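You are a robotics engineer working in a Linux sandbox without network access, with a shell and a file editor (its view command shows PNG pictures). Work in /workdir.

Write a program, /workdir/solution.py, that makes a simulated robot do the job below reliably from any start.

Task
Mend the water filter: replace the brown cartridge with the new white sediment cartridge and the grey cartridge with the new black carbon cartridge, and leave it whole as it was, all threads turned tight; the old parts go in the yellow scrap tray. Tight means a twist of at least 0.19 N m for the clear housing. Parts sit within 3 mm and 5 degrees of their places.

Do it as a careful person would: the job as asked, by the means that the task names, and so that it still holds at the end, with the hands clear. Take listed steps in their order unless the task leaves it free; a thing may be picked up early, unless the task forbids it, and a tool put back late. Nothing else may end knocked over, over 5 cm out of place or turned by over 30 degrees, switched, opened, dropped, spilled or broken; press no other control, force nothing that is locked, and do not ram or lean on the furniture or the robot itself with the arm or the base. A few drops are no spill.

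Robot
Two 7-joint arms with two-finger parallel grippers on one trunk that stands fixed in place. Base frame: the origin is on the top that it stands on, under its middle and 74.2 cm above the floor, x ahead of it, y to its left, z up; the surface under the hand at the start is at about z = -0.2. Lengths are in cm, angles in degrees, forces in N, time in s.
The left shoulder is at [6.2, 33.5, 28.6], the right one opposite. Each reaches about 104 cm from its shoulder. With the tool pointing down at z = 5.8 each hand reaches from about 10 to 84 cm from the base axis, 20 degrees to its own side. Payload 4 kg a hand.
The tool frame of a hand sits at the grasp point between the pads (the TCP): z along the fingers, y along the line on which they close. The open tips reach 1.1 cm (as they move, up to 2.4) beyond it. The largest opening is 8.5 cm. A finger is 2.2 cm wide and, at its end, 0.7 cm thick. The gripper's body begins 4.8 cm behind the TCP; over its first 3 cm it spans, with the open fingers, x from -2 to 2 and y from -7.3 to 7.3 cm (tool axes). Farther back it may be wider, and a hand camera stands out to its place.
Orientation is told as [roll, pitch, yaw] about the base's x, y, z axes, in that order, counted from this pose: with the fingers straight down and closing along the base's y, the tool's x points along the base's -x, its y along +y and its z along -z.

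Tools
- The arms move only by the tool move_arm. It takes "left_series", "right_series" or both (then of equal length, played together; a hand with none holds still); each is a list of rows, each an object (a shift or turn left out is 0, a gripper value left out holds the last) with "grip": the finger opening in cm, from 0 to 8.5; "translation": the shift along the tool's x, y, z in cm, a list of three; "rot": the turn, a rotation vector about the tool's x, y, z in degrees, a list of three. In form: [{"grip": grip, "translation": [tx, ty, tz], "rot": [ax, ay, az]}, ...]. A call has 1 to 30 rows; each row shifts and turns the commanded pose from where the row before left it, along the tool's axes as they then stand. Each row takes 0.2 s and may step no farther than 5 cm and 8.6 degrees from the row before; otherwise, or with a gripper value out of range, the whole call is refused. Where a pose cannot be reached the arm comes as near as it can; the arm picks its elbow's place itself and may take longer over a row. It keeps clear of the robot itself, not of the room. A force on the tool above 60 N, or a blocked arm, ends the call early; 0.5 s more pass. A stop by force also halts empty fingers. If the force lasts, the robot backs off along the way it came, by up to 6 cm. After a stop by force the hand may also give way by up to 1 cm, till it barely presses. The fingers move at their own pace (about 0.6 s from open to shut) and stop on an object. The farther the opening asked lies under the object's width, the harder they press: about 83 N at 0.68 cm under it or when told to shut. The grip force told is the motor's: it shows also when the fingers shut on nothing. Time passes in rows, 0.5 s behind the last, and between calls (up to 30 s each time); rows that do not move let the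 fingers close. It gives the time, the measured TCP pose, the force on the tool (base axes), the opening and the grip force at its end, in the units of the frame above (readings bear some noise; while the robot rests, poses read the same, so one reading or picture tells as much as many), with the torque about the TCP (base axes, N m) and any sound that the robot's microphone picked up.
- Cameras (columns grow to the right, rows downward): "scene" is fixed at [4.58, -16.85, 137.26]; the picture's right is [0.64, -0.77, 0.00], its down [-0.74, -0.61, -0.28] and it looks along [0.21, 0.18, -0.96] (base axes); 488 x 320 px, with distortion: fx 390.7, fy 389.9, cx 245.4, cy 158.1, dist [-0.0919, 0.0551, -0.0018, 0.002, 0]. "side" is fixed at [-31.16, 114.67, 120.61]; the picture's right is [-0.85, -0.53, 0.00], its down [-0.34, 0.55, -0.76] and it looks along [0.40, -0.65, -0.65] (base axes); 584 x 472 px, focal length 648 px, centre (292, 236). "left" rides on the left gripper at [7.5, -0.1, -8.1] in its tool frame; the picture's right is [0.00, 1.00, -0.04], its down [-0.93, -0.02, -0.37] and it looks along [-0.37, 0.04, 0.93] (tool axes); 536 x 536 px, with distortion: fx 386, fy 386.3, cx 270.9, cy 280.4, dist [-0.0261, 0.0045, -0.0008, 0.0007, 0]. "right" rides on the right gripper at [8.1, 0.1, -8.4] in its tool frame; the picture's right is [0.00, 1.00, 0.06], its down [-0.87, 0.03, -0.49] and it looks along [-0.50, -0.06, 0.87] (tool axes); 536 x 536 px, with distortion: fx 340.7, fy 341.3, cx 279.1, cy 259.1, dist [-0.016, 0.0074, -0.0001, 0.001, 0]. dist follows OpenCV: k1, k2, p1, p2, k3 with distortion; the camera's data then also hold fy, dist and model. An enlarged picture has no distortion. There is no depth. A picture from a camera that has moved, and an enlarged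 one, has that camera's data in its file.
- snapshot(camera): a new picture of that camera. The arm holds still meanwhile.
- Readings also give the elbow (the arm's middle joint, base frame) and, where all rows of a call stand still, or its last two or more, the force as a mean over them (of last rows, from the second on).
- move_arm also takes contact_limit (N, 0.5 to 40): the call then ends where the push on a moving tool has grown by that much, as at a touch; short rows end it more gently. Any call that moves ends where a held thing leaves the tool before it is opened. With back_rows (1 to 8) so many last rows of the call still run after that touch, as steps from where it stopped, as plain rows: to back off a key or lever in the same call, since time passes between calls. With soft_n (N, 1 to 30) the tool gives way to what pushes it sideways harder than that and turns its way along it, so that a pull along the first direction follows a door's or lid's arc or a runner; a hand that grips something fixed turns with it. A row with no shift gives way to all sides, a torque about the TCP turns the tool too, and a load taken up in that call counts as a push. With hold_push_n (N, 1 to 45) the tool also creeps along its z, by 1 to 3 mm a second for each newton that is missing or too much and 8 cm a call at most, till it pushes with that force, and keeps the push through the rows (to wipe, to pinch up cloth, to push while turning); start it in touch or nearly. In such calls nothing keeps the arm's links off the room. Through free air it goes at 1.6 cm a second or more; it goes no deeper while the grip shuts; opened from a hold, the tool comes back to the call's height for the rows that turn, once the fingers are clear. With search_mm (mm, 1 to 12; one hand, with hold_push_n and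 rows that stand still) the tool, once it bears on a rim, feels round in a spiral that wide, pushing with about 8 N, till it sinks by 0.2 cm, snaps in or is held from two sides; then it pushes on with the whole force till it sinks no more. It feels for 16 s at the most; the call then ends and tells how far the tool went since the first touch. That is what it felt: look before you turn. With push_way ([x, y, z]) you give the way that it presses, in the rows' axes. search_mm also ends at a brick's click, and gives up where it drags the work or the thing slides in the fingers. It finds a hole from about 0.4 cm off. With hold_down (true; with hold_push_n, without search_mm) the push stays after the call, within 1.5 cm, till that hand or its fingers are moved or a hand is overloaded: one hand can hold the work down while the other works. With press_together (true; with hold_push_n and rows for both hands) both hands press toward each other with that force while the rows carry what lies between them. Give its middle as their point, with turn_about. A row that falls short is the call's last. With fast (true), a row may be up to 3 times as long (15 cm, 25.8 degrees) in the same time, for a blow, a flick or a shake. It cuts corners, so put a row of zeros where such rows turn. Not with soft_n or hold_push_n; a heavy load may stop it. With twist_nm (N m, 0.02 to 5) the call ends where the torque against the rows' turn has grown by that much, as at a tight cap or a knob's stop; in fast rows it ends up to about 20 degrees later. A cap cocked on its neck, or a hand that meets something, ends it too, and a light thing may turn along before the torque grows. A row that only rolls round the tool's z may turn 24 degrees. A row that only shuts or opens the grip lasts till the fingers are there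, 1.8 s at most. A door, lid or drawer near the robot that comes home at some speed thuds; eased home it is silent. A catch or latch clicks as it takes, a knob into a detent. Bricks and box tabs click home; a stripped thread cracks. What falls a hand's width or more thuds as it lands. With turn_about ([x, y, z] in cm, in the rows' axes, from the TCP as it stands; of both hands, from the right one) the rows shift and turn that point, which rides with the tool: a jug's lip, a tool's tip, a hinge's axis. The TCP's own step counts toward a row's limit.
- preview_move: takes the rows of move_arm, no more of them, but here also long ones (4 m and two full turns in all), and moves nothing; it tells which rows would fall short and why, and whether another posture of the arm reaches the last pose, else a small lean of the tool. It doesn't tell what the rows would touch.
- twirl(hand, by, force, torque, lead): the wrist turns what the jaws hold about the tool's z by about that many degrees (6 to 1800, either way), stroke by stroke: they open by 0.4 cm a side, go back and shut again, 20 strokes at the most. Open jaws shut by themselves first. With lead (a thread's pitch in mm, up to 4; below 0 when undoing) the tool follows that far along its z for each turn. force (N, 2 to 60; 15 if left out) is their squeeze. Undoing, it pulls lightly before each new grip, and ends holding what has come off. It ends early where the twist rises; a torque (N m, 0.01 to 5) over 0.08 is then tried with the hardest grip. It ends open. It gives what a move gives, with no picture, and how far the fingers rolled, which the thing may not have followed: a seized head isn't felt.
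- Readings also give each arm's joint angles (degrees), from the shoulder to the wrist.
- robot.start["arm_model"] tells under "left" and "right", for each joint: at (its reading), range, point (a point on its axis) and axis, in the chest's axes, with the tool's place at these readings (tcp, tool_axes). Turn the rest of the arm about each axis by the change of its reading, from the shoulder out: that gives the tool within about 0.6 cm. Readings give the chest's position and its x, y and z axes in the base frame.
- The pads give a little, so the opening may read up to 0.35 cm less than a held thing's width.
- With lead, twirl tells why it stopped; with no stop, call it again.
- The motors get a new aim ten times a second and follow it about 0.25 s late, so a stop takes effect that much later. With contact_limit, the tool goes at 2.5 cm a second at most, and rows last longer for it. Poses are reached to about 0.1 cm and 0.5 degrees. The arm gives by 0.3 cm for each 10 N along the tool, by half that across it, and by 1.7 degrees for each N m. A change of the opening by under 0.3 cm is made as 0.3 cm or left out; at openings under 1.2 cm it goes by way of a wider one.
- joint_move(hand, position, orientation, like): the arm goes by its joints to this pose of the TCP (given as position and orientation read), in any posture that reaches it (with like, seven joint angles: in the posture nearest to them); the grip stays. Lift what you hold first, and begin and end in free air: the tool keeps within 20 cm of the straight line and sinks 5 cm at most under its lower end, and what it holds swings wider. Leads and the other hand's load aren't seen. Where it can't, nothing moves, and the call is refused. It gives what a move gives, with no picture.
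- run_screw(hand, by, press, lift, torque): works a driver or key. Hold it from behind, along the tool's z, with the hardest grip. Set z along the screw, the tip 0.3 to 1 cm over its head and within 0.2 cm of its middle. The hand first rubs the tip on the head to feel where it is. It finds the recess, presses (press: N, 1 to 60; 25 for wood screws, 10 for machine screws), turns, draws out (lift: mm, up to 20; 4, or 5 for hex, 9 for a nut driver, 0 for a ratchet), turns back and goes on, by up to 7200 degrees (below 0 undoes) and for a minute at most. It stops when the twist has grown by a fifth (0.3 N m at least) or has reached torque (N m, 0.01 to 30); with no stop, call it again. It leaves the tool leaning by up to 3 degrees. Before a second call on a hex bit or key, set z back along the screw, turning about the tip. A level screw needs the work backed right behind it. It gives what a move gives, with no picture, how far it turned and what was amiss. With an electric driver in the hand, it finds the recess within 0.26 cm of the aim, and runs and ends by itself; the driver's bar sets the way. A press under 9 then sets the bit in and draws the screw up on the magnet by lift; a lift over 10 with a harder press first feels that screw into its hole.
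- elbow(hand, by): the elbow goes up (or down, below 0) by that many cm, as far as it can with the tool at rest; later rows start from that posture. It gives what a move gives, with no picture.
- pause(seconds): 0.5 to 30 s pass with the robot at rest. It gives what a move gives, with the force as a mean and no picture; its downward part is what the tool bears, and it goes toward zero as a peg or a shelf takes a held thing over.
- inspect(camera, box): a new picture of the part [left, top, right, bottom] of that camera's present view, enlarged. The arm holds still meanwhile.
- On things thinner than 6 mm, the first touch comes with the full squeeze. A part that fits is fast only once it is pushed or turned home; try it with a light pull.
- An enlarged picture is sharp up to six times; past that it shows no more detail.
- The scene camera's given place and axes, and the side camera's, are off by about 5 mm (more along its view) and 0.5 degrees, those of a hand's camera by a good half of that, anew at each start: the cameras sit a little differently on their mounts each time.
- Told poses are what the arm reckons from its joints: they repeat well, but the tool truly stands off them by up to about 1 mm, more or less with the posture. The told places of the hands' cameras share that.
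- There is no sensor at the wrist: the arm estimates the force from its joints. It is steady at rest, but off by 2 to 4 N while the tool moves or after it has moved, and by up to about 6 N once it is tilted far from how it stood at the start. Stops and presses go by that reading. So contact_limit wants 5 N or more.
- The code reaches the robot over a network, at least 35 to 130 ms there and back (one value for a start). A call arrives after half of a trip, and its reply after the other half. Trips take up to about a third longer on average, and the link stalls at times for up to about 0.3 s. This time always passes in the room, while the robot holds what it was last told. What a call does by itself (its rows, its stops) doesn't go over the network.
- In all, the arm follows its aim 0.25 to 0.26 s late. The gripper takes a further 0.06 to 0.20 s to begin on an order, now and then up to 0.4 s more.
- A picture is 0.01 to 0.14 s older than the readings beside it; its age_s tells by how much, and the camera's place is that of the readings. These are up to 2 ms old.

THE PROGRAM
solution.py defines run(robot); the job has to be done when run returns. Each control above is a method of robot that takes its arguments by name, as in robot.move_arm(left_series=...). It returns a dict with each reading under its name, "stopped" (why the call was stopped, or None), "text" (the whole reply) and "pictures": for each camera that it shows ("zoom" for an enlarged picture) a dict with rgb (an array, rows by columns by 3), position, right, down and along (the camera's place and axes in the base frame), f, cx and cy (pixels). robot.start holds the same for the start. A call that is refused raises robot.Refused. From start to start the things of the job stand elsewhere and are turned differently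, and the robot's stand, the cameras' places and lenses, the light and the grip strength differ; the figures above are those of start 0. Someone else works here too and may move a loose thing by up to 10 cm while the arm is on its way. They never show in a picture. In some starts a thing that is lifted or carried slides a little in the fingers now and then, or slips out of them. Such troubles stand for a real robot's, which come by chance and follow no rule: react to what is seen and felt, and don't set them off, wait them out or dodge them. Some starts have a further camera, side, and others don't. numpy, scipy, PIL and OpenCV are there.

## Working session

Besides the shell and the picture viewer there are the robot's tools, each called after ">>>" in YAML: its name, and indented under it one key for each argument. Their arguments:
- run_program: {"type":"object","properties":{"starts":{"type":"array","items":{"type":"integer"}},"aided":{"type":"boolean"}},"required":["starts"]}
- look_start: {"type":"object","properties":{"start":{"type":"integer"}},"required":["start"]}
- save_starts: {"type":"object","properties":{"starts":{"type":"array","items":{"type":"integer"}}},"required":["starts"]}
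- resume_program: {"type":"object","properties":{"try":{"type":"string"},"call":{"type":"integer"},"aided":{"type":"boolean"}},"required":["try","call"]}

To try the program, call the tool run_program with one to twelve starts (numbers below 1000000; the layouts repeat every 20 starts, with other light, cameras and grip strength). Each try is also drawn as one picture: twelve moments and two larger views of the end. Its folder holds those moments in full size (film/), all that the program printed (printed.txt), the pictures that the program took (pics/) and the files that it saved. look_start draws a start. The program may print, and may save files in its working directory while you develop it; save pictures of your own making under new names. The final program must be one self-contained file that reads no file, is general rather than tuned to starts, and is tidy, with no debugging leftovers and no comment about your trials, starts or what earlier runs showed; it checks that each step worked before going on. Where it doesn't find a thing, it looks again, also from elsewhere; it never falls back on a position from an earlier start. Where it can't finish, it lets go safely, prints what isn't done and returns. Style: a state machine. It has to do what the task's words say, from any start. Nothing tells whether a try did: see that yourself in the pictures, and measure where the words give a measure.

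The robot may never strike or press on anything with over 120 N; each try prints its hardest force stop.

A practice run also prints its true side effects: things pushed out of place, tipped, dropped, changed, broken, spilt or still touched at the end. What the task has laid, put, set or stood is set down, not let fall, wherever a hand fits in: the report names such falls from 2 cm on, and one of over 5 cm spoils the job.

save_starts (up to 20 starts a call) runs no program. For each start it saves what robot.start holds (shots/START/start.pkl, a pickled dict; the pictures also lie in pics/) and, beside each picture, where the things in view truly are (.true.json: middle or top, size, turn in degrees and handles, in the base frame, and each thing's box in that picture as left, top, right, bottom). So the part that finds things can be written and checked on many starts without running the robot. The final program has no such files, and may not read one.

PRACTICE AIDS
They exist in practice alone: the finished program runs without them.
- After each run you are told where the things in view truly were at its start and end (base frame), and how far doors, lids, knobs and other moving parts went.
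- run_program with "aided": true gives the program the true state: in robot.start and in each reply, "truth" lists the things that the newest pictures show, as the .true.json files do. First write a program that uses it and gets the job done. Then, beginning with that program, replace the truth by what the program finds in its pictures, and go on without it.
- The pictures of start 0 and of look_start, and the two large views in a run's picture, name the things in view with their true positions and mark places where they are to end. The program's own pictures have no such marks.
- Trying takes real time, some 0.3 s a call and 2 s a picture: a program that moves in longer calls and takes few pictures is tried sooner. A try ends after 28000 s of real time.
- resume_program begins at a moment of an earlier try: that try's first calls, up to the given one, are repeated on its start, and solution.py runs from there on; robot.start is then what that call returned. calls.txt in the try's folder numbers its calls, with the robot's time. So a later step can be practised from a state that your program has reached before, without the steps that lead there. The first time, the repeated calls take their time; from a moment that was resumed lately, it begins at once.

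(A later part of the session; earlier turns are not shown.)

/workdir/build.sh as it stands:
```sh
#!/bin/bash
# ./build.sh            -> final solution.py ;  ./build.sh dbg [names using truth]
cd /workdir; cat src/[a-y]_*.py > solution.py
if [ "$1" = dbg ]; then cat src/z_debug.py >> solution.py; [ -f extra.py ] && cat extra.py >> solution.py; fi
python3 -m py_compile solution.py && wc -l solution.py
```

```bash
cd /workdir && cat src/e_bench.py src/f_plan.py
```

```text
# ---------------------------------------------------------------- what is where

class Place(Enum):
    LOST = auto()
    LOOSE = auto()
    HELD = auto()
    SEATED = auto()
    SCRAPPED = auto()


@dataclass(eq=False)
class Part:
    kind: Kind
    seat: "Seat"
    place: Place
    shape: Cylinder = None


class Seat:
    """One of the filter's two seats, with the parts that belong to it."""

    def __init__(self, side, old, new):
        self.side = side
        self.housing, self.cap, self.old = (Part(kind, self, Place.SEATED) for kind in (HOUSING, CAP, old))
        self.new = Part(new, self, Place.LOST)
        self.parts = [self.housing, self.cap, self.old, self.new]
        self.turned = 0.0       # how far the housing has been screwed on since it was last off
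        self.pulls = 0          # how often the cap has been pulled at
        self.snapped = self.tight = self.crooked = False


class Bench:
    """All that is known of the things on the bench."""

    def __init__(self):
        self.seats = [Seat(-1, BROWN, WHITE), Seat(1, GREY, BLACK)]
        self.parts = [part for seat in self.seats for part in seat.parts]
        self.deck = None        # pose of the base's top between the seats, with x toward the spout
        self.scale = 1.0
        self.in_doubt = False   # whether the filter or the tray has left its place
        self.tray = None
        self.fixtures = []
        self.spots = None       # points of the board and the table with clear, flat ground round them

    @property
    def board(self):
        return self.deck.position[2] - BASE_SIZE[2] * self.scale

    @property
    def table(self):
        return self.board - BOARD_THICKNESS

    @property
    def ceiling(self):
        """The height over which things are carried."""
        return self.deck.position[2] + HOUSING.height * self.scale + 3.5

    def socket(self, seat, deck=None):
        deck = deck or self.deck
        return deck.position + deck.axes[:, 0] * seat.side * SEAT_SPACING / 2 * self.scale

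    def ring(self, seat, deck=None):
        return standing(self.socket(seat, deck), RING_RADIUS * self.scale, RING_HEIGHT * self.scale)

    def post(self, seat):
        return standing(self.socket(seat), POST_RADIUS * self.scale, POST_HEIGHT * self.scale)

    def upright(self, kind, foot):
        return standing(foot, kind.radius * self.scale, kind.height * self.scale)

    def home(self, part, deck=None):
        """A part's shape when it is in its place on the filter."""
        return self.upright(part.kind, self.socket(part.seat, deck) + UP * part.kind.seat_level * self.scale)

    def marks(self, seat, deck=None):
        """The blue things that show at a seat: its cap, and its ring unless the housing covers it."""
        return ([self.home(seat.cap, deck)] * (seat.cap.place is Place.SEATED)
                + [self.ring(seat, deck)] * (seat.housing.place is not Place.SEATED))

    def in_tray(self, part):
        offset = (part.shape.centre - self.tray.centre) @ self.tray.axes
        return bool(np.all(np.abs(offset[:2]) < self.tray.size[:2] / 2 - 1))

    def set_deck(self, deck):
        self.deck = deck
        for part in self.parts:
            if part.place is Place.SEATED:
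                part.shape = self.home(part)

    def filter_shapes(self):
        deck, scale = self.deck, self.scale
        return [Box(deck.position - UP * BASE_SIZE[2] * scale / 2, deck.axes, BASE_SIZE * scale),
                Box(deck.position + deck.axes @ SPOUT_CENTRE * scale, deck.axes, SPOUT_SIZE * scale)]

    def tray_walls(self):
        if self.tray is None:
            return []
        tray = self.tray
        return [Box(tray.centre + tray.axes[:, index] * side * (tray.size[index] / 2 - 0.3), tray.axes,
                    np.where(np.arange(3) == index, 0.6, tray.size)) for index in (0, 1) for side in (-1, 1)]

    def things(self, without=()):
        """The shapes of all that stands on the bench, but for the given parts."""
        parts = [part.shape for part in self.parts if part.place not in (Place.LOST, Place.HELD) and part not in without]
        posts = [self.post(seat) for seat in self.seats if not set(seat.parts) <= set(without)]
        return parts + posts + self.filter_shapes() + self.tray_walls() + self.fixtures

    def ground(self, level=None):
        return Box(UP * ((self.board if level is None else level) - 50.4), np.eye(3), (999, 999, 100))


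# ---------------------------------------------------------------- planning and moving

BLOCKED = 1000.0    # a cost from which on a pose cannot be used
STEEPEST_LEAN = 70


def crowding(balls, obstacles, margin=2.5):
    """For each pose of a stack of balls, a cost that grows as they come near the obstacles."""
    gaps = np.array([(shape.distance(balls.centres) - balls.radii).min(-1) for shape in obstacles])
    return (np.maximum(margin - gaps, 0) ** 2).sum(0) + BLOCKED * (gaps.min(0) < 0)


@dataclass
class Grasp:
    arm: Arm
    pose: Pose
    opening: float
    splay: float = 0.0


def open_width(shape):
    return min(2 * shape.radius + 2.0, WIDE_OPEN)


def grasps(part, lean, skew=0, bank=0, aside=0):
    """All poses that hold a part across its axis near one end, the tool leaning against that axis.

    For a lying part in a tight place they may be skewed about the vertical, banked about its axis
    or set aside; it then swivels or rolls into the closing fingers.
    """
    shape = part.shape
    if shape.upright:
        frames = tool_axes(np.arange(0, 360, 12))
    else:
        level = unit(np.cross(UP, shape.axis))
        ends = (1, -1) if part.kind.reversible else (1,)
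        frames = np.array([np.column_stack([np.cross(y, z), y, z])
                           for z in np.outer(ends, -shape.axis) for y in (level, -level)])
    behind = shape.radius - 1.15
    corner = behind * np.cos(np.radians(lean)) + 1.1 * abs(np.sin(np.radians(lean)))
    pivot = shape.centre - frames[..., 2] * (shape.height / 2 - part.kind.bite + corner)
    axes = turn(UP, skew) @ frames @ turn(UP, bank) @ turn(ACROSS, lean)
    return Pose(pivot + axes @ [0, aside, behind - fingertip(2 * shape.radius)], axes)


def grasp_styles(shape, leans):
    """Rows of (cost, lean, skew, bank, aside) for taking a part, the plainest first."""
    if shape.upright:
        return sorted((0.3 * abs(lean), lean, 0, 0, 0) for lean in leans)
    slack = (WIDE_OPEN - open_width(shape)) / 2
    return sorted((60 * (abs(lean) > STEEPEST_LEAN) + 6 * abs(skew) + 9 * abs(bank) + 5 * abs(aside),
                   lean, 14 * skew, 14 * bank, slack * aside)
                  for lean in leans for skew, bank, aside in product((-1, 0, 1), repeat=3))


def in_hand(part, pose):
    """A part's shape in the tool frame once the fingers have closed on it and centred it."""
    load = part.shape.into(pose)
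    axis = unit(load.axis * [1, 0, 1])
    if part.kind.reversible and axis @ (load.centre - UP * fingertip(2 * load.radius) / 2) > 0:
        axis = -axis
    return replace(load, centre=load.centre * [1, 0, 1], axis=axis)


def standing_lean(load):
    """The lean of the tool at which a held part stands upright."""
    return float(np.degrees(np.arctan2(load.axis[0], -load.axis[2])))


def placements(load, feet):
    """Poses that stand a held part on each of these points, or lay it there if it cannot be stood up."""
    lean = standing_lean(load)
    if abs(lean) > STEEPEST_LEAN:
        lean -= 90 * np.sign(lean)
    axes = tool_axes(np.arange(0, 360, 15), lean)
    centres = np.asarray(feet) + UP * replace(load, axis=axes[0] @ load.axis).rise
    return Pose((centres[:, None] - axes @ load.centre).reshape(-1, 3), np.tile(axes, (len(centres), 1, 1)))


class Pilot:
    """Chooses poses that the arms can take without touching anything, and brings them there."""

    def __init__(self, bench, arms):
        self.bench, self.arms = bench, arms
        self.holder = None      # the arm that is holding the filter down
        self.variety = 0.0      # grows when a step fails, so that it is not tried the same way again
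        self.random = np.random.default_rng(0)

    def other(self, arm):
        return self.arms[arm is self.arms[0]]

    def obstacles(self, without=(), ground=None):
        if self.bench.deck is None:
            return [self.bench.ground(LEAFLET_HEIGHT)]
        return self.bench.things(without) + [self.bench.ground(ground)]

    def rest_pose(self, arm):
        """A pose beside the arm's own shoulder, out of the other arm's way."""
        bearings, reaches = arm.sign * np.array([55, 30, 5, -15]), np.array([[24], [24], [24], [32]])
        poses = Pose(at_height(arm.shoulder, 37) + reaches * turn(UP, bearings)[..., 0], tool_axes(bearings + 180))
        costs = crowding(arm.balls(arm.solve(poses), WIDE_OPEN), self.bench.fixtures + [self.bench.ground(0)], 6)
        return poses[int(np.argmin(costs))]

    def parked_body(self, arm):
        """The room that an arm takes up while the other one works."""
        return arm.body if arm is self.holder else arm.balls(arm.solve(self.rest_pose(arm)), WIDE_OPEN)

    def column_costs(self, arm, poses, opening, foot_level, obstacles, splay=0.0):
        """The cost of each pose and of the way straight up from it, until a foot at that level clears all."""
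        rise = max(self.bench.ceiling - foot_level, 3)
        column = np.array([arm.solve(poses.raised(rise * share), splay) for share in (0, 0.2, 0.45, 0.7, 1)])
        costs = BLOCKED * ~arm.reaches(column).all(0)
        for joints in column:
            free = costs < BLOCKED
            if free.any():
                costs[free] = np.maximum(costs[free], crowding(arm.balls(joints[free], opening), obstacles))
        costs += self.variety * self.random.random(len(costs))
        return costs + (np.ptp(column[..., 4:], axis=0).max(-1) / 50) ** 3 + (column[0, :, 6] / 150) ** 4

    def best_placement(self, arm, load, feet, foot_costs, without=()):
        poses = placements(load, feet)
        level = min(foot[2] for foot in feet)
        obstacles = self.obstacles(without, min(level, self.bench.board)) + [self.parked_body(self.other(arm))]
        costs = self.column_costs(arm, poses, 2 * load.radius + 1.5, level, obstacles)
        costs += np.repeat(foot_costs + self.variety * self.random.random(len(feet)), len(costs) // len(feet))
        if abs(standing_lean(load)) > STEEPEST_LEAN:
            # A part that is laid down needs room at its top end, to be taken from there and stood up.
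            laid = load.out_of(poses)
            retakes = Pose(laid.top + UP * 2, tool_axes(np.degrees(np.arctan2(laid.axis[:, 1], laid.axis[:, 0])), 45))
            costs += np.minimum(self.column_costs(arm, retakes, open_width(load), level, obstacles), 50)
        return costs.min(), poses[int(np.argmin(costs))]

    def best_grasp(self, part, arms, leans, targets, without=()):
        """The best grasp for bringing a part to one of the targets, which are points with their costs, or None."""
        feet, foot_costs = targets
        lowest, best = BLOCKED, None
        level = part.shape.centre[2] - part.shape.rise
        beside = part.seat.parts if level_distance(part.shape.centre, self.bench.socket(part.seat)) < 1 else [part]
        for arm in arms if len(feet) else ():
            obstacles = self.obstacles(beside, min(level, self.bench.board)) + [self.parked_body(self.other(arm))]
            for cost, lean, skew, bank, aside in grasp_styles(part.shape, leans):
                cost += 0.1 * level_distance(arm.shoulder, part.shape.centre) + self.variety * self.random.random()
                if cost >= lowest:
                    continue
                poses, opening = grasps(part, lean, skew, bank, aside), open_width(part.shape) + 2 * abs(aside)
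                costs = cost + self.column_costs(arm, poses, opening, level, obstacles)
                if costs.min() < lowest:
                    pose = poses[int(np.argmin(costs))]
                    cost = costs.min() + self.best_placement(arm, in_hand(part, pose), feet, foot_costs, [part, *without])[0]
                    if cost < lowest:
                        lowest, best = cost, Grasp(arm, pose, opening)
        return best

    def way_out(self, part):
        """The way in which to roll or drag a part into the open."""
        shape, things = part.shape, self.bench.things([part])
        ways = turn(UP, np.arange(0, 360, 20))[..., 0]
        cores = shape.core + (ways[:, None] * np.arange(2, 22, 2)[:, None])[:, :, None]
        gaps, room = (np.min([thing.distance(cores + UP * height) for thing in things], (0, 3)) for height in (0, 7))
        passable = np.minimum.accumulate(gaps, 1) > min(shape.radius, shape.height / 2) - 0.3
        merit = (np.minimum(gaps, 6) + np.minimum(room, 11) - np.arange(10) / 4) * passable
        return ways[int(np.argmax(merit.max(1) + 0.2 * gaps[:, 0]))]

    def best_poke(self, part, leans):
        """The best way of bringing shut fingers to just over the top of a part."""
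        shape = part.shape
        leans, yaws = np.array(list(product(leans, range(0, 360, 30)))).T
        axes = tool_axes(yaws, leans)
        poses = Pose(shape.centre + UP * (shape.rise + 1.2) - axes[..., 2] * fingertip(0), axes)
        options = []
        for arm in self.arms:
            obstacles = self.bench.things([part]) + [self.parked_body(self.other(arm))]
            costs = self.column_costs(arm, poses, 0, shape.centre[2], obstacles)
            costs += 0.2 * np.abs(leans) + 0.3 * level_distance(arm.shoulder, shape.centre)
            options.append((costs.min(), Grasp(arm, poses[int(np.argmin(costs))], 0)))
        cost, grasp = min(options, key=lambda option: option[0])
        if cost >= BLOCKED:
            raise Setback(f"no hand can get at the {part.kind.name}")
        return grasp

    def parking_spots(self, arm, part, keep_free):
        """Free points of the bench within the arm's reach, and how unwelcome each is."""
        bench = self.bench
        spots = bench.spots[np.abs(np.linalg.norm((bench.spots - arm.shoulder)[:, :2], axis=1) - 45) < 19]
        margins = [(shape, 5) for shape in bench.filter_shapes()] + [(shape, 9) for shape in bench.fixtures]
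        margins += [(bench.tray, 6), (keep_free, 3)] + [(bench.home(seat.housing), 8) for seat in bench.seats]
        margins += [(other.shape, 8 if other.shape.axis[2] > 0.9 else 20) for other in bench.parts
                    if other is not part and other.place is Place.LOOSE]
        costs = 0.2 * np.linalg.norm(spots - bench.socket(part.seat), axis=1) + 3 * (spots[:, 2] < bench.board - 0.5)
        for shape, margin in margins:
            gap = np.minimum(shape.distance(spots + UP * 1.5), shape.distance(spots + UP * 14)) - part.shape.radius
            costs += 0.4 * np.maximum(margin - gap, 0) ** 2 + BLOCKED * (gap < 1.5)
        hand = Balls(spots[:, None] + np.outer(part.shape.height + np.arange(8, 50, 8), UP), 6.0)
        costs += crowding(hand, bench.things([part]) + [keep_free], 4)
        chosen = []
        for index in np.argsort(costs):
            if costs[index] < BLOCKED and all(level_distance(spots[index], spots[other]) > 3 for other in chosen):
                chosen.append(index)
            if len(chosen) == 24:
                break
        return spots[chosen], costs[chosen]

    def tray_spots(self, part):
        """Points on the tray's floor, the corners first so that room is left for more."""
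        bench, tray = self.bench, self.bench.tray
        room = np.array(tray.size[:2]) / 2 - part.shape.radius - 1.8
        offsets = np.array([(x, y) for x in (-1, 0, 1) for y in (-1, 0, 1)])
        floor = np.full((len(offsets), 1), TRAY_FLOOR - tray.size[2] / 2)
        spots = Pose(tray.centre, tray.axes).carry(np.hstack([offsets * room, floor]))
        others = [other.shape for other in bench.parts if other is not part and other.place in (Place.LOOSE, Place.SCRAPPED)]
        costs = 3.0 * (offsets == 0).sum(1)
        if others:
            costs += crowding(Balls(spots[:, None] + UP * 1.5, part.shape.radius + 0.6), others, 4)
        return spots, costs

    def stroke(self, arm, seat, holder_body):
        """The best stroke for turning a housing with this arm: its cost, its middle pose and its angle."""
        poses = grasps(replace(seat.housing, shape=self.bench.home(seat.housing)), 0)
        obstacles = self.obstacles(seat.parts) + [holder_body]
        costs = self.column_costs(arm, poses, 2 * HOUSING.radius * self.bench.scale + 1.5,
                                  self.bench.deck.position[2], obstacles)
        options = []
        for half in (6, 5, 4):
            worst = np.max([np.roll(costs, shift) for shift in range(-half, half + 1)], 0) + 5 * (6 - half)
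            options.append((worst.min(), poses[int(np.argmin(worst))], 2 * half * 360 / len(costs)))
        return min(options, key=lambda option: option[0])

    def best_pull(self, arm, part, holder_body):
        """The cost and the grasp with which this arm best pulls a part off its post.

        A stretched arm is too weak for that, unless it splays its elbow and leans its hand.
        """
        obstacles, opening = self.obstacles(part.seat.parts) + [holder_body], open_width(part.shape)
        lowest, best = BLOCKED, None
        for lean, splay in product((0, 10, -10, 20, -20), (0, 50, -50, 75, -75)):
            poses = grasps(part, lean)
            weakness = np.maximum(CAP_FORCE + 8 - arm.strength(arm.solve(poses, splay)), 0)
            costs = abs(lean) + abs(splay) / 15 + weakness ** 2 / 2
            if costs.min() < lowest:
                costs += self.column_costs(arm, poses, opening, part.shape.top[2] - 2, obstacles, splay)
            if costs.min() < lowest:
                lowest, best = costs.min(), Grasp(arm, poses[int(np.argmin(costs))], opening, splay)
        return lowest, best

    def brace_room(self, arm, pose):
        """The room that an arm needs to press on the deck from this pose; its hand sags as it presses."""
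        sagged = pose.turned(turn(unit(np.cross(pose.axes[:, 2], UP)), 5), pose.position)
        return arm.balls(arm.solve(Pose.stack([pose, sagged])), 0)

    def best_brace(self, arm, part):
        """The cost and the pose with which this arm's shut fingers best press on the deck between the seats,
        while the other arm turns the housings or pulls at some other part."""
        bench, deck, worker = self.bench, self.bench.deck, self.other(arm)
        turning = part.kind is HOUSING
        along, across, tilts = (0, 2.6, (35, 42, 50)) if turning else (0.8 * part.seat.side, 1.2, (28, 34, 40))
        options = []
        for side, skew, tilt, roll in product((-1, 1), range(-45, 46, 15), tilts, (-110, -90, -70, 70, 90, 110)):
            axes = tool_axes(bearing(side * deck.axes[:, 1]) + skew, tilt) @ turn(UP, roll)
            point = deck.position + deck.axes @ (along, side * across, 0) * bench.scale
            options.append(Pose(point + UP * 0.6 - axes[:, 2] * fingertip(0), axes))
        poses = Pose.stack(options)
        housings = [bench.home(seat.housing) for seat in bench.seats if turning]
        costs = self.column_costs(arm, poses.raised(1.0), 0, deck.position[2], self.obstacles() + housings)
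        best = (BLOCKED, None)
        for index in np.argsort(costs)[:30]:
            if costs[index] < best[0]:
                body = self.brace_room(arm, poses[index])
                work = [self.stroke(worker, seat, body) for seat in bench.seats] if turning else [self.best_pull(worker, part, body)]
                best = min(best, (costs[index] + sum(cost for cost, *_ in work), poses[index]), key=lambda option: option[0])
        return best

    def best_holder(self, part):
        """The arm that had best hold the filter down while a part is worked on, and its pose for that."""
        _, pose, arm = min(((*self.best_brace(arm, part), arm) for arm in self.arms), key=lambda option: option[0])
        if pose is None:
            raise Setback("neither hand can hold the filter down")
        return arm, pose

    def aloft(self, arm, pose):
        """The pose, raised until the fingers and their load are over everything on the bench."""
        lowest = pose.position[2] - 2.5
        if arm.load is not None:
            load = arm.load.out_of(pose)
            lowest = min(lowest, load.centre[2] - load.rise)
        return pose.raised(max(self.bench.ceiling - lowest, 0)) if self.bench.deck else pose

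    def rise(self, arm):
        goal = self.aloft(arm, arm.pose)
        if goal.position[2] > arm.pose.position[2] + 0.5 and arm.move(goal):
            raise Setback("the hand was stopped on its way up")

    def routes(self, arm, goal, splay):
        """Lists of joint angles that lead to a pose: the plain ones first, then detours with the arm drawn in."""
        start, end, rest = arm.joints, arm.solve(goal, splay), arm.solve(self.rest_pose(arm))
        onward, inward = self.random.random((2, 60, 7))
        detours = (start + (end - start) * onward) * (1 - inward) + rest * inward
        detours[:, 0], detours[:, 2] = start[0] + (end - start)[0] * onward[:, 0], 0
        for detour, lift in product([[], [rest], *detours[:, None]], (0, 7, 14)):
            stops = [arm.solve(arm.pose.raised(lift)), *detour, arm.solve(goal.raised(lift))] if lift else detour
            yield [start, *filter(arm.reaches, stops), end]

    def travel(self, arm, goal, splay=0.0):
        """Bring a hand to a pose over the bench, by the simplest route on which nothing is in the way."""
        self.rise(arm)
        obstacles = self.obstacles() + [self.other(arm).body]
        best = (np.inf, None)
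        for index, route in enumerate(self.routes(arm, goal, splay)):
            samples = np.concatenate([np.linspace(a, b, 20)[1:] for a, b in zip(route, route[1:])])
            cost = crowding(arm.balls(samples, arm.opening, arm.load), obstacles, 2).max() + len(route)
            best = min(best, (cost + 0.3 * self.variety * self.random.random(), route), key=lambda option: option[0])
            if best[0] < 3 + index / 20:
                break
        cost, route = best
        if cost > max(BLOCKED, crowding(arm.balls(arm.joints, arm.opening, arm.load), obstacles, 2) + 8):
            raise Setback("there is no clear way for the arm")
        for start, end in zip(route, route[1:]):
            arm.swing(start, end)

    def rest(self, arm):
        if arm is self.holder:
            self.holder = None
        goal = self.rest_pose(arm)
        if np.linalg.norm(arm.pose.position - goal.position) > 3:
            self.travel(arm, goal)

    def release(self):
        """Stop holding the filter down; the working arm gets out of the way first."""
        if self.holder:
            self.rest(self.other(self.holder))
            self.rest(self.holder)

    def make_room(self, arm):
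        """Free an arm for work: it stops holding the filter, and the other one, if idle, gets out of its way."""
        if self.other(arm) is not self.holder:
            self.rest(self.other(arm))
        if arm is self.holder:
            self.holder = None
            self.rise(arm)
```

```bash
cd /workdir && cat src/g_eyes.py src/z_debug.py; ls extra.py; cat lg.sh; ls runs | tail -20
```

```text
# ---------------------------------------------------------------- looking

class Eyes:
    """Takes pictures and keeps the bench's record true to them."""

    def __init__(self, link, bench, pilot):
        self.link, self.bench, self.pilot = link, bench, pilot
        self.sweeps = 0

    def view(self, arm):
        view = View(self.link.picture(arm.side), arm.mount)
        view.hide_fingers(arm.pose, arm.opening)
        view.hide_balls(self.pilot.other(arm).body)
        if arm.part:
            self.track_load(arm, view)
        return view.without([arm.held], 0.3) if arm.part and arm.part.kind is not HOUSING else view

    def overview(self):
        view = View(self.link.picture("scene"))
        for arm in self.pilot.arms:
            view.hide_balls(arm.body)
        return view

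    def sweep(self):
        """Pictures all round from both hands, high over the bench; each sweep is made from elsewhere."""
        ahead, aside = ((34, 17), (42, 21), (37, 19))[self.sweeps % 3]
        self.sweeps += 1
        pilot, views = self.pilot, []
        for arm in sorted(pilot.arms, key=lambda arm: abs(arm.pose.position[1])):
            poses = [Pose(np.array([ahead, aside * arm.sign, 37.0]), tool_axes(yaw * arm.sign)) for yaw in (20, 110, 200, 290)]
            for pose in poses[::1 if arm.joints[6] > 0 else -1]:
                pilot.travel(arm, pose)
                views.append(self.view(arm))
        return views

    def look_at(self, target, count, arms=None):
        """Pictures of a point from several sides, by whichever of these arms gets at it best."""
        pilot = self.pilot
        leans = np.repeat([0, 20, -20, 40, -40], 18)
        axes = tool_axes(np.tile(np.arange(0, 360, 20), 5), leans)
        distance = (target[2] - self.bench.ceiling - 4) / axes[:, 2, 2]
        poses = Pose(target - axes[..., 2] * distance[:, None], axes)
        options = []
        for arm in arms or pilot.arms:
            joints = arm.solve(poses)
            obstacles = pilot.obstacles() + [pilot.parked_body(pilot.other(arm))]
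            costs = crowding(arm.balls(joints, WIDE_OPEN), obstacles) + BLOCKED * ~arm.reaches(joints) + 0.1 * np.abs(leans)
            options.append((np.sort(costs)[:12].mean() + level_distance(arm.pose.position, target) / 20, arm, joints, costs))
        _, arm, joints, costs = min(options, key=lambda option: option[0])
        pilot.make_room(arm)
        pilot.rise(arm)
        arm.grip(WIDE_OPEN)
        cameras, views = poses.carry([(8, 0, -8)])[:, 0], []
        while len(views) < count and costs.min() < BLOCKED:
            best = int(np.argmin(costs + np.abs(joints - arm.joints).max(1) / 40))
            pilot.travel(arm, poses[best])
            views.append(self.view(arm))
            costs = costs + 2 * np.maximum(13 - np.linalg.norm(cameras - cameras[best], axis=1), 0)
        if not views:
            raise Setback("no camera can be brought near enough")
        return views

    def approach(self, arm, pose, splay=0.0):
        """Bring the hand to a pose over its work; returns a picture from the way there and one from the pose."""
        pilot = self.pilot
        high = pilot.aloft(arm, pose)
        angles = np.array([-120, -100, -70, -40, 0, 40, 70, 100, 120])
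        turned = Pose.stack([high.turned(turn(UP, angle), high.position) for angle in angles])
        joints = arm.solve(turned)
        costs = crowding(arm.balls(joints, arm.opening, arm.load), pilot.obstacles() + [pilot.other(arm).body])
        costs += BLOCKED * (~arm.reaches(joints) | (np.abs(joints[:, 6] - arm.solve(high)[6]) > 170))
        costs += np.abs(np.abs(angles) - 110) / 10 + np.abs(joints[:, 6] - arm.joints[6]) / 100
        pilot.travel(arm, turned[int(np.argmin(costs))])
        first = self.view(arm)
        pilot.travel(arm, high, splay)
        if high.position[2] > pose.position[2] + 0.3 and arm.feel(pose):
            raise Setback("the hand touched something on its way down")
        return [first, self.view(arm)]

    def survey(self):
        """Find the filter, calibrate the hands' cameras on it, and find all else round it."""
        bench, pilot = self.bench, self.pilot
        bench.deck = None
        bench.fixtures = [standing(MAST_FOOT, 5.5, 40)] + [standing(at_height(arm.shoulder, 0), 6, 18) for arm in pilot.arms]
        views = self.sweep()
        caps = find_seated_caps(views)
        if caps is None:
            raise Setback("the filter is not in sight")
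        self.place_filter(caps, views)
        leaflet = find_leaflet(views, bench.table, bench.deck, [arm.shoulder for arm in pilot.arms])
        if leaflet is None and self.sweeps < 3:
            raise Setback("the leaflet is not in sight")
        bench.fixtures += leaflet or []
        near = []
        for arm in pilot.arms:
            near += self.look_at((caps[0].centre + caps[1].centre) / 2, 5, [arm])
        caps, support = fit_seated_caps(near + views, caps, [arm.mount for arm in pilot.arms])
        if support < 0.5:
            raise Setback("the filter is not clearly seen")
        self.place_filter(caps, near + views)
        views.append(self.overview())
        bench.tray = find_tray(views, bench.board, bench.deck.position, 50)
        if bench.tray is None:
            raise Setback("the scrap tray is not in sight")
        for seat in reversed(bench.seats):
            self.follow_leads(seat.new, views)
        things = [part.shape for part in bench.parts] + bench.filter_shapes() + [bench.tray] + (leaflet or [])[:1]
        spots = find_clear_ground([view.without(things) for view in views + near], bench.deck, bench.board)
        bench.spots = spots[leaflet[1].distance(spots) > LEAFLET_DEPTH - 3] if leaflet else spots

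    def place_filter(self, caps, views):
        """Set the filter's pose from its two caps; the browner cartridge tells which end is which."""
        bench = self.bench
        first, second = sorted((cap.centre for cap in caps),
                               key=lambda centre: -colour_share(views, "brown", centre - np.outer(range(3, 8), UP))[0].mean())
        bench.scale = level_distance(first, second) / SEAT_SPACING
        depth = (CAP.seat_level + CAP.height / 2) * bench.scale
        bench.set_deck(Pose((first + second) / 2 - UP * depth, turn(UP, bearing(second - first))))

    def track_filter(self, views):
        """Correct the filter's pose by its blue caps and rings."""
        bench = self.bench
        cartridges = [part.shape for seat in bench.seats for part in (seat.old, seat.new) if part.place is Place.SEATED]
        caps = [seat.cap.shape for seat in bench.seats if seat.cap.place is Place.SEATED]
        low_views = [view.without(cartridges + caps + [bench.post(seat) for seat in bench.seats]) for view in views]

        def deck(change):
            return Pose(bench.deck.position + at_height(change, 0), turn(UP, change[2]) @ bench.deck.axes)

        def curves(change):
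            return [(view, "blue", mark.outline(view.origin))
                    for seat in bench.seats for mark in bench.marks(seat, deck(change))
                    for view in (views if mark.foot[2] > bench.deck.position[2] + 1 else low_views)]

        change, support = fit_curves(curves, [0.5, 0.5, 3])
        if support < 0.45:
            bench.in_doubt = True
            raise Setback("the filter is not where it was")
        bench.set_deck(deck(change))

    def track_tray(self, views):
        bench = self.bench
        views = [view.without([part.shape for part in bench.parts if part.place is Place.SCRAPPED]) for view in views]
        tray = find_tray(views, bench.tray.centre[2] - TRAY_HEIGHT / 2, bench.tray.centre, 15)
        if tray is None:
            bench.in_doubt = True
            raise Setback("the scrap tray is not where it was")
        bench.tray = tray

    def relocate(self):
        """Find the filter and the tray anew, near where they were."""
        bench = self.bench
        views = self.look_at(bench.deck.position + UP * 3, 4)
        marks = [bench.marks(seat)[0] for seat in bench.seats]
        found = [best_poses(views, "blue", mark.radius, mark.height, grid(mark.centre, 16, 0.3), 4) for mark in marks]
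        pair = pair_up((a, b) for a, b in product(*found) if (b[1].centre - a[1].centre) @ bench.deck.axes[:, 0] > 0)
        if pair:
            first, second = (at_height(mark.centre, bench.deck.position[2]) for mark in pair)
            bench.set_deck(Pose((first + second) / 2, turn(UP, bearing(second - first))))
        self.track_filter(views)
        self.track_tray(self.look_at(bench.tray.centre, 3))
        bench.in_doubt = False

    def track(self, part, views):
        """Correct the pose of a part that lies about; it may have been moved, even between two pictures."""
        _, shape = refine_level(views, part.kind, part.shape)
        stack = replace(shape, centre=shape.centre[None], axis=shape.axis[None])
        witnesses = views if part.place is Place.SCRAPPED else views[-1:]
        if likeness(witnesses, replace(part.kind, colour="any"), stack, 0.06, 24)[0] > CONFIRMED:
            part.shape = shape
        else:
            part.place = Place.LOST
            raise Setback(f"the {part.kind.name} is not where it was")

    def track_load(self, arm, view):
        """See how the held part sits in the fingers by now: it may have slid down, or swung as well."""
        kind, held, pose = replace(arm.part.kind, colour="any"), arm.held, arm.pose
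        pads = pose.position + pose.axes[:, 2] * (fingertip(arm.opening) - min(kind.bite / 2, 1.5))
        slides, swings = np.array(list(product(np.arange(-1, kind.bite, 0.05), (0, *range(4, 33, 2), *range(-32, -3, 2))))).T
        turns = turn(pose.axes[:, 1], swings)
        centres = pads + np.einsum("nij,nj->ni", turns, held.centre - np.outer(slides, UP) - pads)
        scores = likeness([view], kind, replace(held, centre=centres, axis=turns @ held.axis), 0.06, 24)
        best = int(np.argmax(scores - 0.02 * np.abs(slides) - 0.1 * (swings != 0)))
        if scores[best] > 0.15:
            arm.load = replace(held, centre=centres[best], axis=turns[best] @ held.axis).into(pose)

    def likeliest(self, part, views, around, reach, ruled_out=()):
        """The likeliest pose of a part near a point, on the table, the board or the filter, and its likeness."""
        bench = self.bench
        points = grid(at_height(around, 0), reach, 0.6)
        ground = np.concatenate([points + UP * bench.table, points + UP * bench.board])
        on_deck = points + UP * bench.deck.position[2]
        on_deck = on_deck[bench.filter_shapes()[0].distance(on_deck) < 3]
        ground = np.concatenate([ground, on_deck, on_deck - UP * 1.2, on_deck - UP * 2.4])
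        taken = [*bench.things([part]), *ruled_out, bench.ground(bench.table)]
        return find_part(views, part.kind, bench.upright(part.kind, around), ground, taken)

    def pick_out(self, part, views, around, reach):
        """Whether the pictures show the part lying about near a point; if so, that is noted."""
        score, shape = self.likeliest(part, views, around, reach)
        if score > RECOGNISED:
            part.shape, part.place = shape, Place.LOOSE
        return score > RECOGNISED

    def on_seat(self, part, views):
        """The part's shape if the pictures show it on or just over its seat, or None."""
        score, shape = refine(views, part.kind, self.bench.home(part), np.diag([0.1, 0.1, 0.7]), [])
        return shape if score > CONFIRMED else None

    def search(self, part):
        """Look for a part where it was last, and then all over the bench."""
        bench, seat = self.bench, part.seat
        if part.shape is not None:
            last = part.shape.centre
            views = self.look_at(at_height(last, bench.board + 3), 4)
            shape = self.on_seat(part, views) if level_distance(last, bench.socket(seat)) < 3 else None
            if shape:
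                to_fit = part is seat.new or (part is seat.cap and seat.new.place is Place.SEATED)
                part.shape, part.place = shape, Place.LOOSE if to_fit else Place.SEATED
            if shape or self.pick_out(part, views, last, 22):
                return
        self.follow_leads(part, self.sweep() + [self.overview()])

    def follow_leads(self, part, views):
        """Look closely at what resembles a part in pictures of the whole bench, until the part is found."""
        ruled_out = []
        for _ in range(3):
            _, lead = self.likeliest(part, views, self.bench.deck.position, 50, ruled_out)
            if lead is None:
                break
            if self.pick_out(part, self.look_at(lead.centre, 3), lead.centre, 12):
                return
            ruled_out.append(lead)
        raise Setback(f"the {part.kind.name} is not in sight")

    def check_result(self):
        """See that both housings are right down and that the old cartridges are in the tray."""
        bench = self.bench
        views = self.look_at(bench.tray.centre + UP * 3, 3)
        self.track_tray(views)
        for seat in bench.seats:
            self.track(seat.old, views)
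            seat.old.place = Place.SCRAPPED if bench.in_tray(seat.old) else Place.LOOSE
        views = self.look_at(bench.deck.position + UP * 6, 3)
        self.track_filter(views)
        for seat in bench.seats:
            shape = self.on_seat(seat.housing, views)
            if shape and shape.foot[2] > bench.deck.position[2] + 0.4:
                seat.tight = False




# ================================================================ DEBUG TAIL (development only)
import pickle, time, traceback
np.set_printoptions(precision=2, suppress=True, linewidth=200)
LOG = open('log.txt', 'w'); REC = []; DBG = {'n': 0, 'truth': None, 'job': None}
def log(*a):
    print(*a, file=LOG); LOG.flush()
def T(name):
    t = DBG['truth']
    if isinstance(t, dict): t = t['things']
    return [x for x in t or [] if x['name'] == name]
_call = Link.call
def call(self, control, **k):
    try: r = _call(self, control, **k)
    except Setback as e:
        log('REFUSED', control, k, e); raise
    DBG['n'] += 1
    if control == 'snapshot':
        if 'truth' in r: DBG['truth'] = r['truth']
        DBG['pic'] = DBG['n']; DBG['cam'] = k['camera']
        log(DBG['n'], 'snapshot', k['camera']); return r
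    h = k.get('hand') or ('left' if 'left_series' in k else 'right')
    ex = [l for l in r['text'].split('\n') if not l.startswith(('left_', 'right_', 'chest', 't:', 'stopped')) and 'joints allow' not in l]
    log(DBG['n'], f"t{r['t']:.0f}", control[:5], h[0], len(k.get(h + '_series', [])), {a[:9]: v for a, v in k.items() if a in ('contact_limit', 'hold_push_n', 'twist_nm', 'search_mm')} or '',
        r[h + '_position'], r[h + '_orientation'], 'F', r[h + '_contact_force'], 'Tz', r[h + '_wrist_torque'][2], 'w', r[h + '_width'], 'g', round(r[h + '_grip_force']),
        'j3', round(r[h + '_joint angles'][2]), 'j7', round(r[h + '_joint angles'][6]), r['stopped'] or '', ex or '')
    return r
Link.call = call
_vinit = View.__init__
def vinit(self, *a):
    _vinit(self, *a)
    self.meta = dict(n=DBG['pic'], cam=DBG['cam'], truth=DBG['truth'],
                     reading={k: v for k, v in DBG['job'].eyes.link.readings.items() if k.startswith(('left_', 'right_'))})
    DBG.setdefault('views', []).append(self.meta)
View.__init__ = vinit
def state():
    j = DBG['job']; b = j.bench
    d = lambda s: None if s is None else dict(s.__dict__)
    return dict(parts=[(p.place.name, d(p.shape)) for p in b.parts], deck=d(b.deck), scale=b.scale, tray=d(b.tray), fixtures=[d(f) for f in b.fixtures], spots=b.spots,
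                mounts={a.side: a.mount.copy() for a in j.arms}, loads={a.side: (b.parts.index(a.part), d(a.load)) for a in j.arms if a.part})
def record(what, views, **k):
    REC.append(dict(what=what, views=[v.meta for v in views], state=state(), **k))
def true_shape(part, near=None):
    c = T(part.kind.name)
    if not c: return None
    b = DBG['job'].bench
    if near is None and part.shape is not None: near = part.shape.centre
    if part.place is Place.LOST:
        twins = [p.shape.centre for p in b.parts if p is not part and p.kind is part.kind]
        c = [t for t in c if all(np.linalg.norm(t['centre'] - x) > 2 for x in twins)]
        if not c: return None
    t = c[0] if near is None else min(c, key=lambda t: np.linalg.norm(t['centre'] - near))
    axis = UP if t['tilt'] < 45 else -UP if t['tilt'] > 135 else heading(t['yaw'] + 90)
    s = Cylinder(np.array(t['centre'], float), axis, part.kind.radius * b.scale, part.kind.height * b.scale); s.tilt = t['tilt']
    return s
def true_deck():
    t = T('water filter base')
    if not t or 'base' not in DBG: return None
    axes = turn(UP, t[0]['yaw'] + DBG['base'][1])
    return Pose(t[0]['centre'] + axes @ DBG['base'][0], axes)
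def wrap(name):
    real = getattr(Eyes, name)
    def outer(f):
        setattr(Eyes, name, lambda self, *a: f(self, lambda: real(self, *a), *a))
    return outer
_fit, _refine, _find = fit_curves, refine, find_part
def fit_curves(*a):
    r = _fit(*a); DBG['sup'] = round(r[1], 2); return r
def refine(*a):
    r = _refine(*a); DBG['score'] = round(r[0], 2); return r
_like = likeness
def likeness(*a):
    r = _like(*a); DBG['like'] = round(r.max(), 2); return r
def find_part(*a):
    r = _find(*a); DBG['score'] = round(r[0], 2); return r
@wrap('track_filter')
def _(self, real, views):
    record('filter', views); d = true_deck(); b = self.bench; old = b.deck
    try: real()
    finally: log('  SEE filter', DBG['sup'], 'moved', (b.deck.position - old.position)[:2], 'ERR', d and np.ravel([(b.socket(s) - b.socket(s, d))[:2] for s in b.seats]))
@wrap('track')
def _(self, real, part, views):
    record('track', views, part=self.bench.parts.index(part)); s = true_shape(part); old = part.shape
    try: real()
    finally: log('  SEE', part.kind.name, DBG['score'], 'moved', part.shape.centre - old.centre, 'ERR', s and (part.shape.centre - s.centre, s.tilt))
@wrap('track_load')
def _(self, real, arm, view):
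    record('load', [view]); old = arm.load; real(); s = true_shape(arm.part, arm.held.centre)
    log('  SEE load', arm.part.kind.name, DBG['like'], 'moved', arm.load.centre - old.centre, round(angle_between(arm.load.axis, old.axis), 1), 'ERR', s and (arm.load.centre - s.into(arm.pose).centre, s.tilt))
@wrap('track_tray')
def _(self, real, views):
    record('tray', views); t = T('yellow scrap tray'); b = self.bench; old = b.tray
    try: real()
    finally: log('  SEE tray', DBG['sup'], 'moved', b.tray.centre - old.centre, 'ERR', t and (b.tray.centre - t[0]['centre'], np.sort(b.tray.size) - np.sort(t[0]['size'])))
@wrap('likeliest')
def _(self, real, part, views, around, reach, *ro):
    record('search', views, part=self.bench.parts.index(part), around=around, reach=reach); t0 = time.process_time(); score, shape = real(); s = true_shape(part)
    log('  SEE search', part.kind.name, round(score, 2), shape and (shape.centre, shape.axis), 'TRUE', s and (s.centre, s.tilt), 'cpu', round(time.process_time() - t0))
    return score, shape
@wrap('on_seat')
def _(self, real, part, views):
    record('seat', views, part=self.bench.parts.index(part)); r = real()
    log('  SEE seat', part.kind.name, DBG['score'], r and r.centre - self.bench.home(part).centre); return r
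_step = Job.step
def step(self, st):
    if st is not State.DECIDE: log('==', st.name, self.part and (self.part.kind.name, self.part.seat.side), 'fitter', self.fitter and self.fitter.side, 'real', round(time.time() - DBG['t0']), 'cpu', round(time.process_time()))
    return _step(self, st)
Job.step = step
_sinit = Setback.__init__
def sinit(self, *a):
    _sinit(self, *a); log('SETBACK', *a)
Setback.__init__ = sinit
def run(robot):
    DBG['t0'] = time.time(); DBG['truth'] = robot.start.get('truth'); DBG['truth0'] = DBG['truth']
    if DBG['truth'] and T('water filter base') and T('brown cartridge') and T('grey cartridge'):
        p, q = (np.array(T(n)[0]['centre']) for n in ('brown cartridge', 'grey cartridge')); t = T('water filter base')[0]
        deck = at_height((p + q) / 2, p[2] - 4.4 * level_distance(p, q) / 10.2)
        DBG['base'] = ((deck - t['centre']) @ turn(UP, bearing(q - p)), bearing(q - p) - t['yaw'])
    DBG['job'] = job = Job(robot)
    try: job.run()
    except Exception: log(traceback.format_exc()); print(traceback.format_exc()[-900:])
    finally:
        pickle.dump(dict(rec=REC, views=DBG.get('views'), truth0=DBG['truth0'], end=state()), open('rec.pkl', 'wb'))
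        print('real', round(time.time() - DBG['t0']), 'calls', DBG['n'])
#!/bin/bash
# lg.sh RUN from to  (call numbers)
awk -v a=$2 -v b=$3 '{ if ($1+0>0) n=$1+0; if (n>=a && n<=b && $2!="snapshot") print }' /workdir/runs/$1/log.txt | sed "s/array//g;s/  */ /g;s/, / /g;s/move_ //;s/'//g;s/{contact_l: 6.0}/CL/;s/; the commanded pose is now the measured one//;s/stopped ([a-z]* hand)/STOP/" | cut -c1-${4:-210}
018_start215
018_start216
018_start217
018_start218
018_start7
019_start203
019_start216
019_start219
019_start221
019_start222
019_start224
019_start225
019_start226
019_start229
019_start230
019_start27
019_start7
020_start225
021_start225
022_start225ls: cannot access 'extra.py': No such file or directory
```

```bash
cd /workdir && ./build.sh dbg
```

```text
2230 solution.py
```

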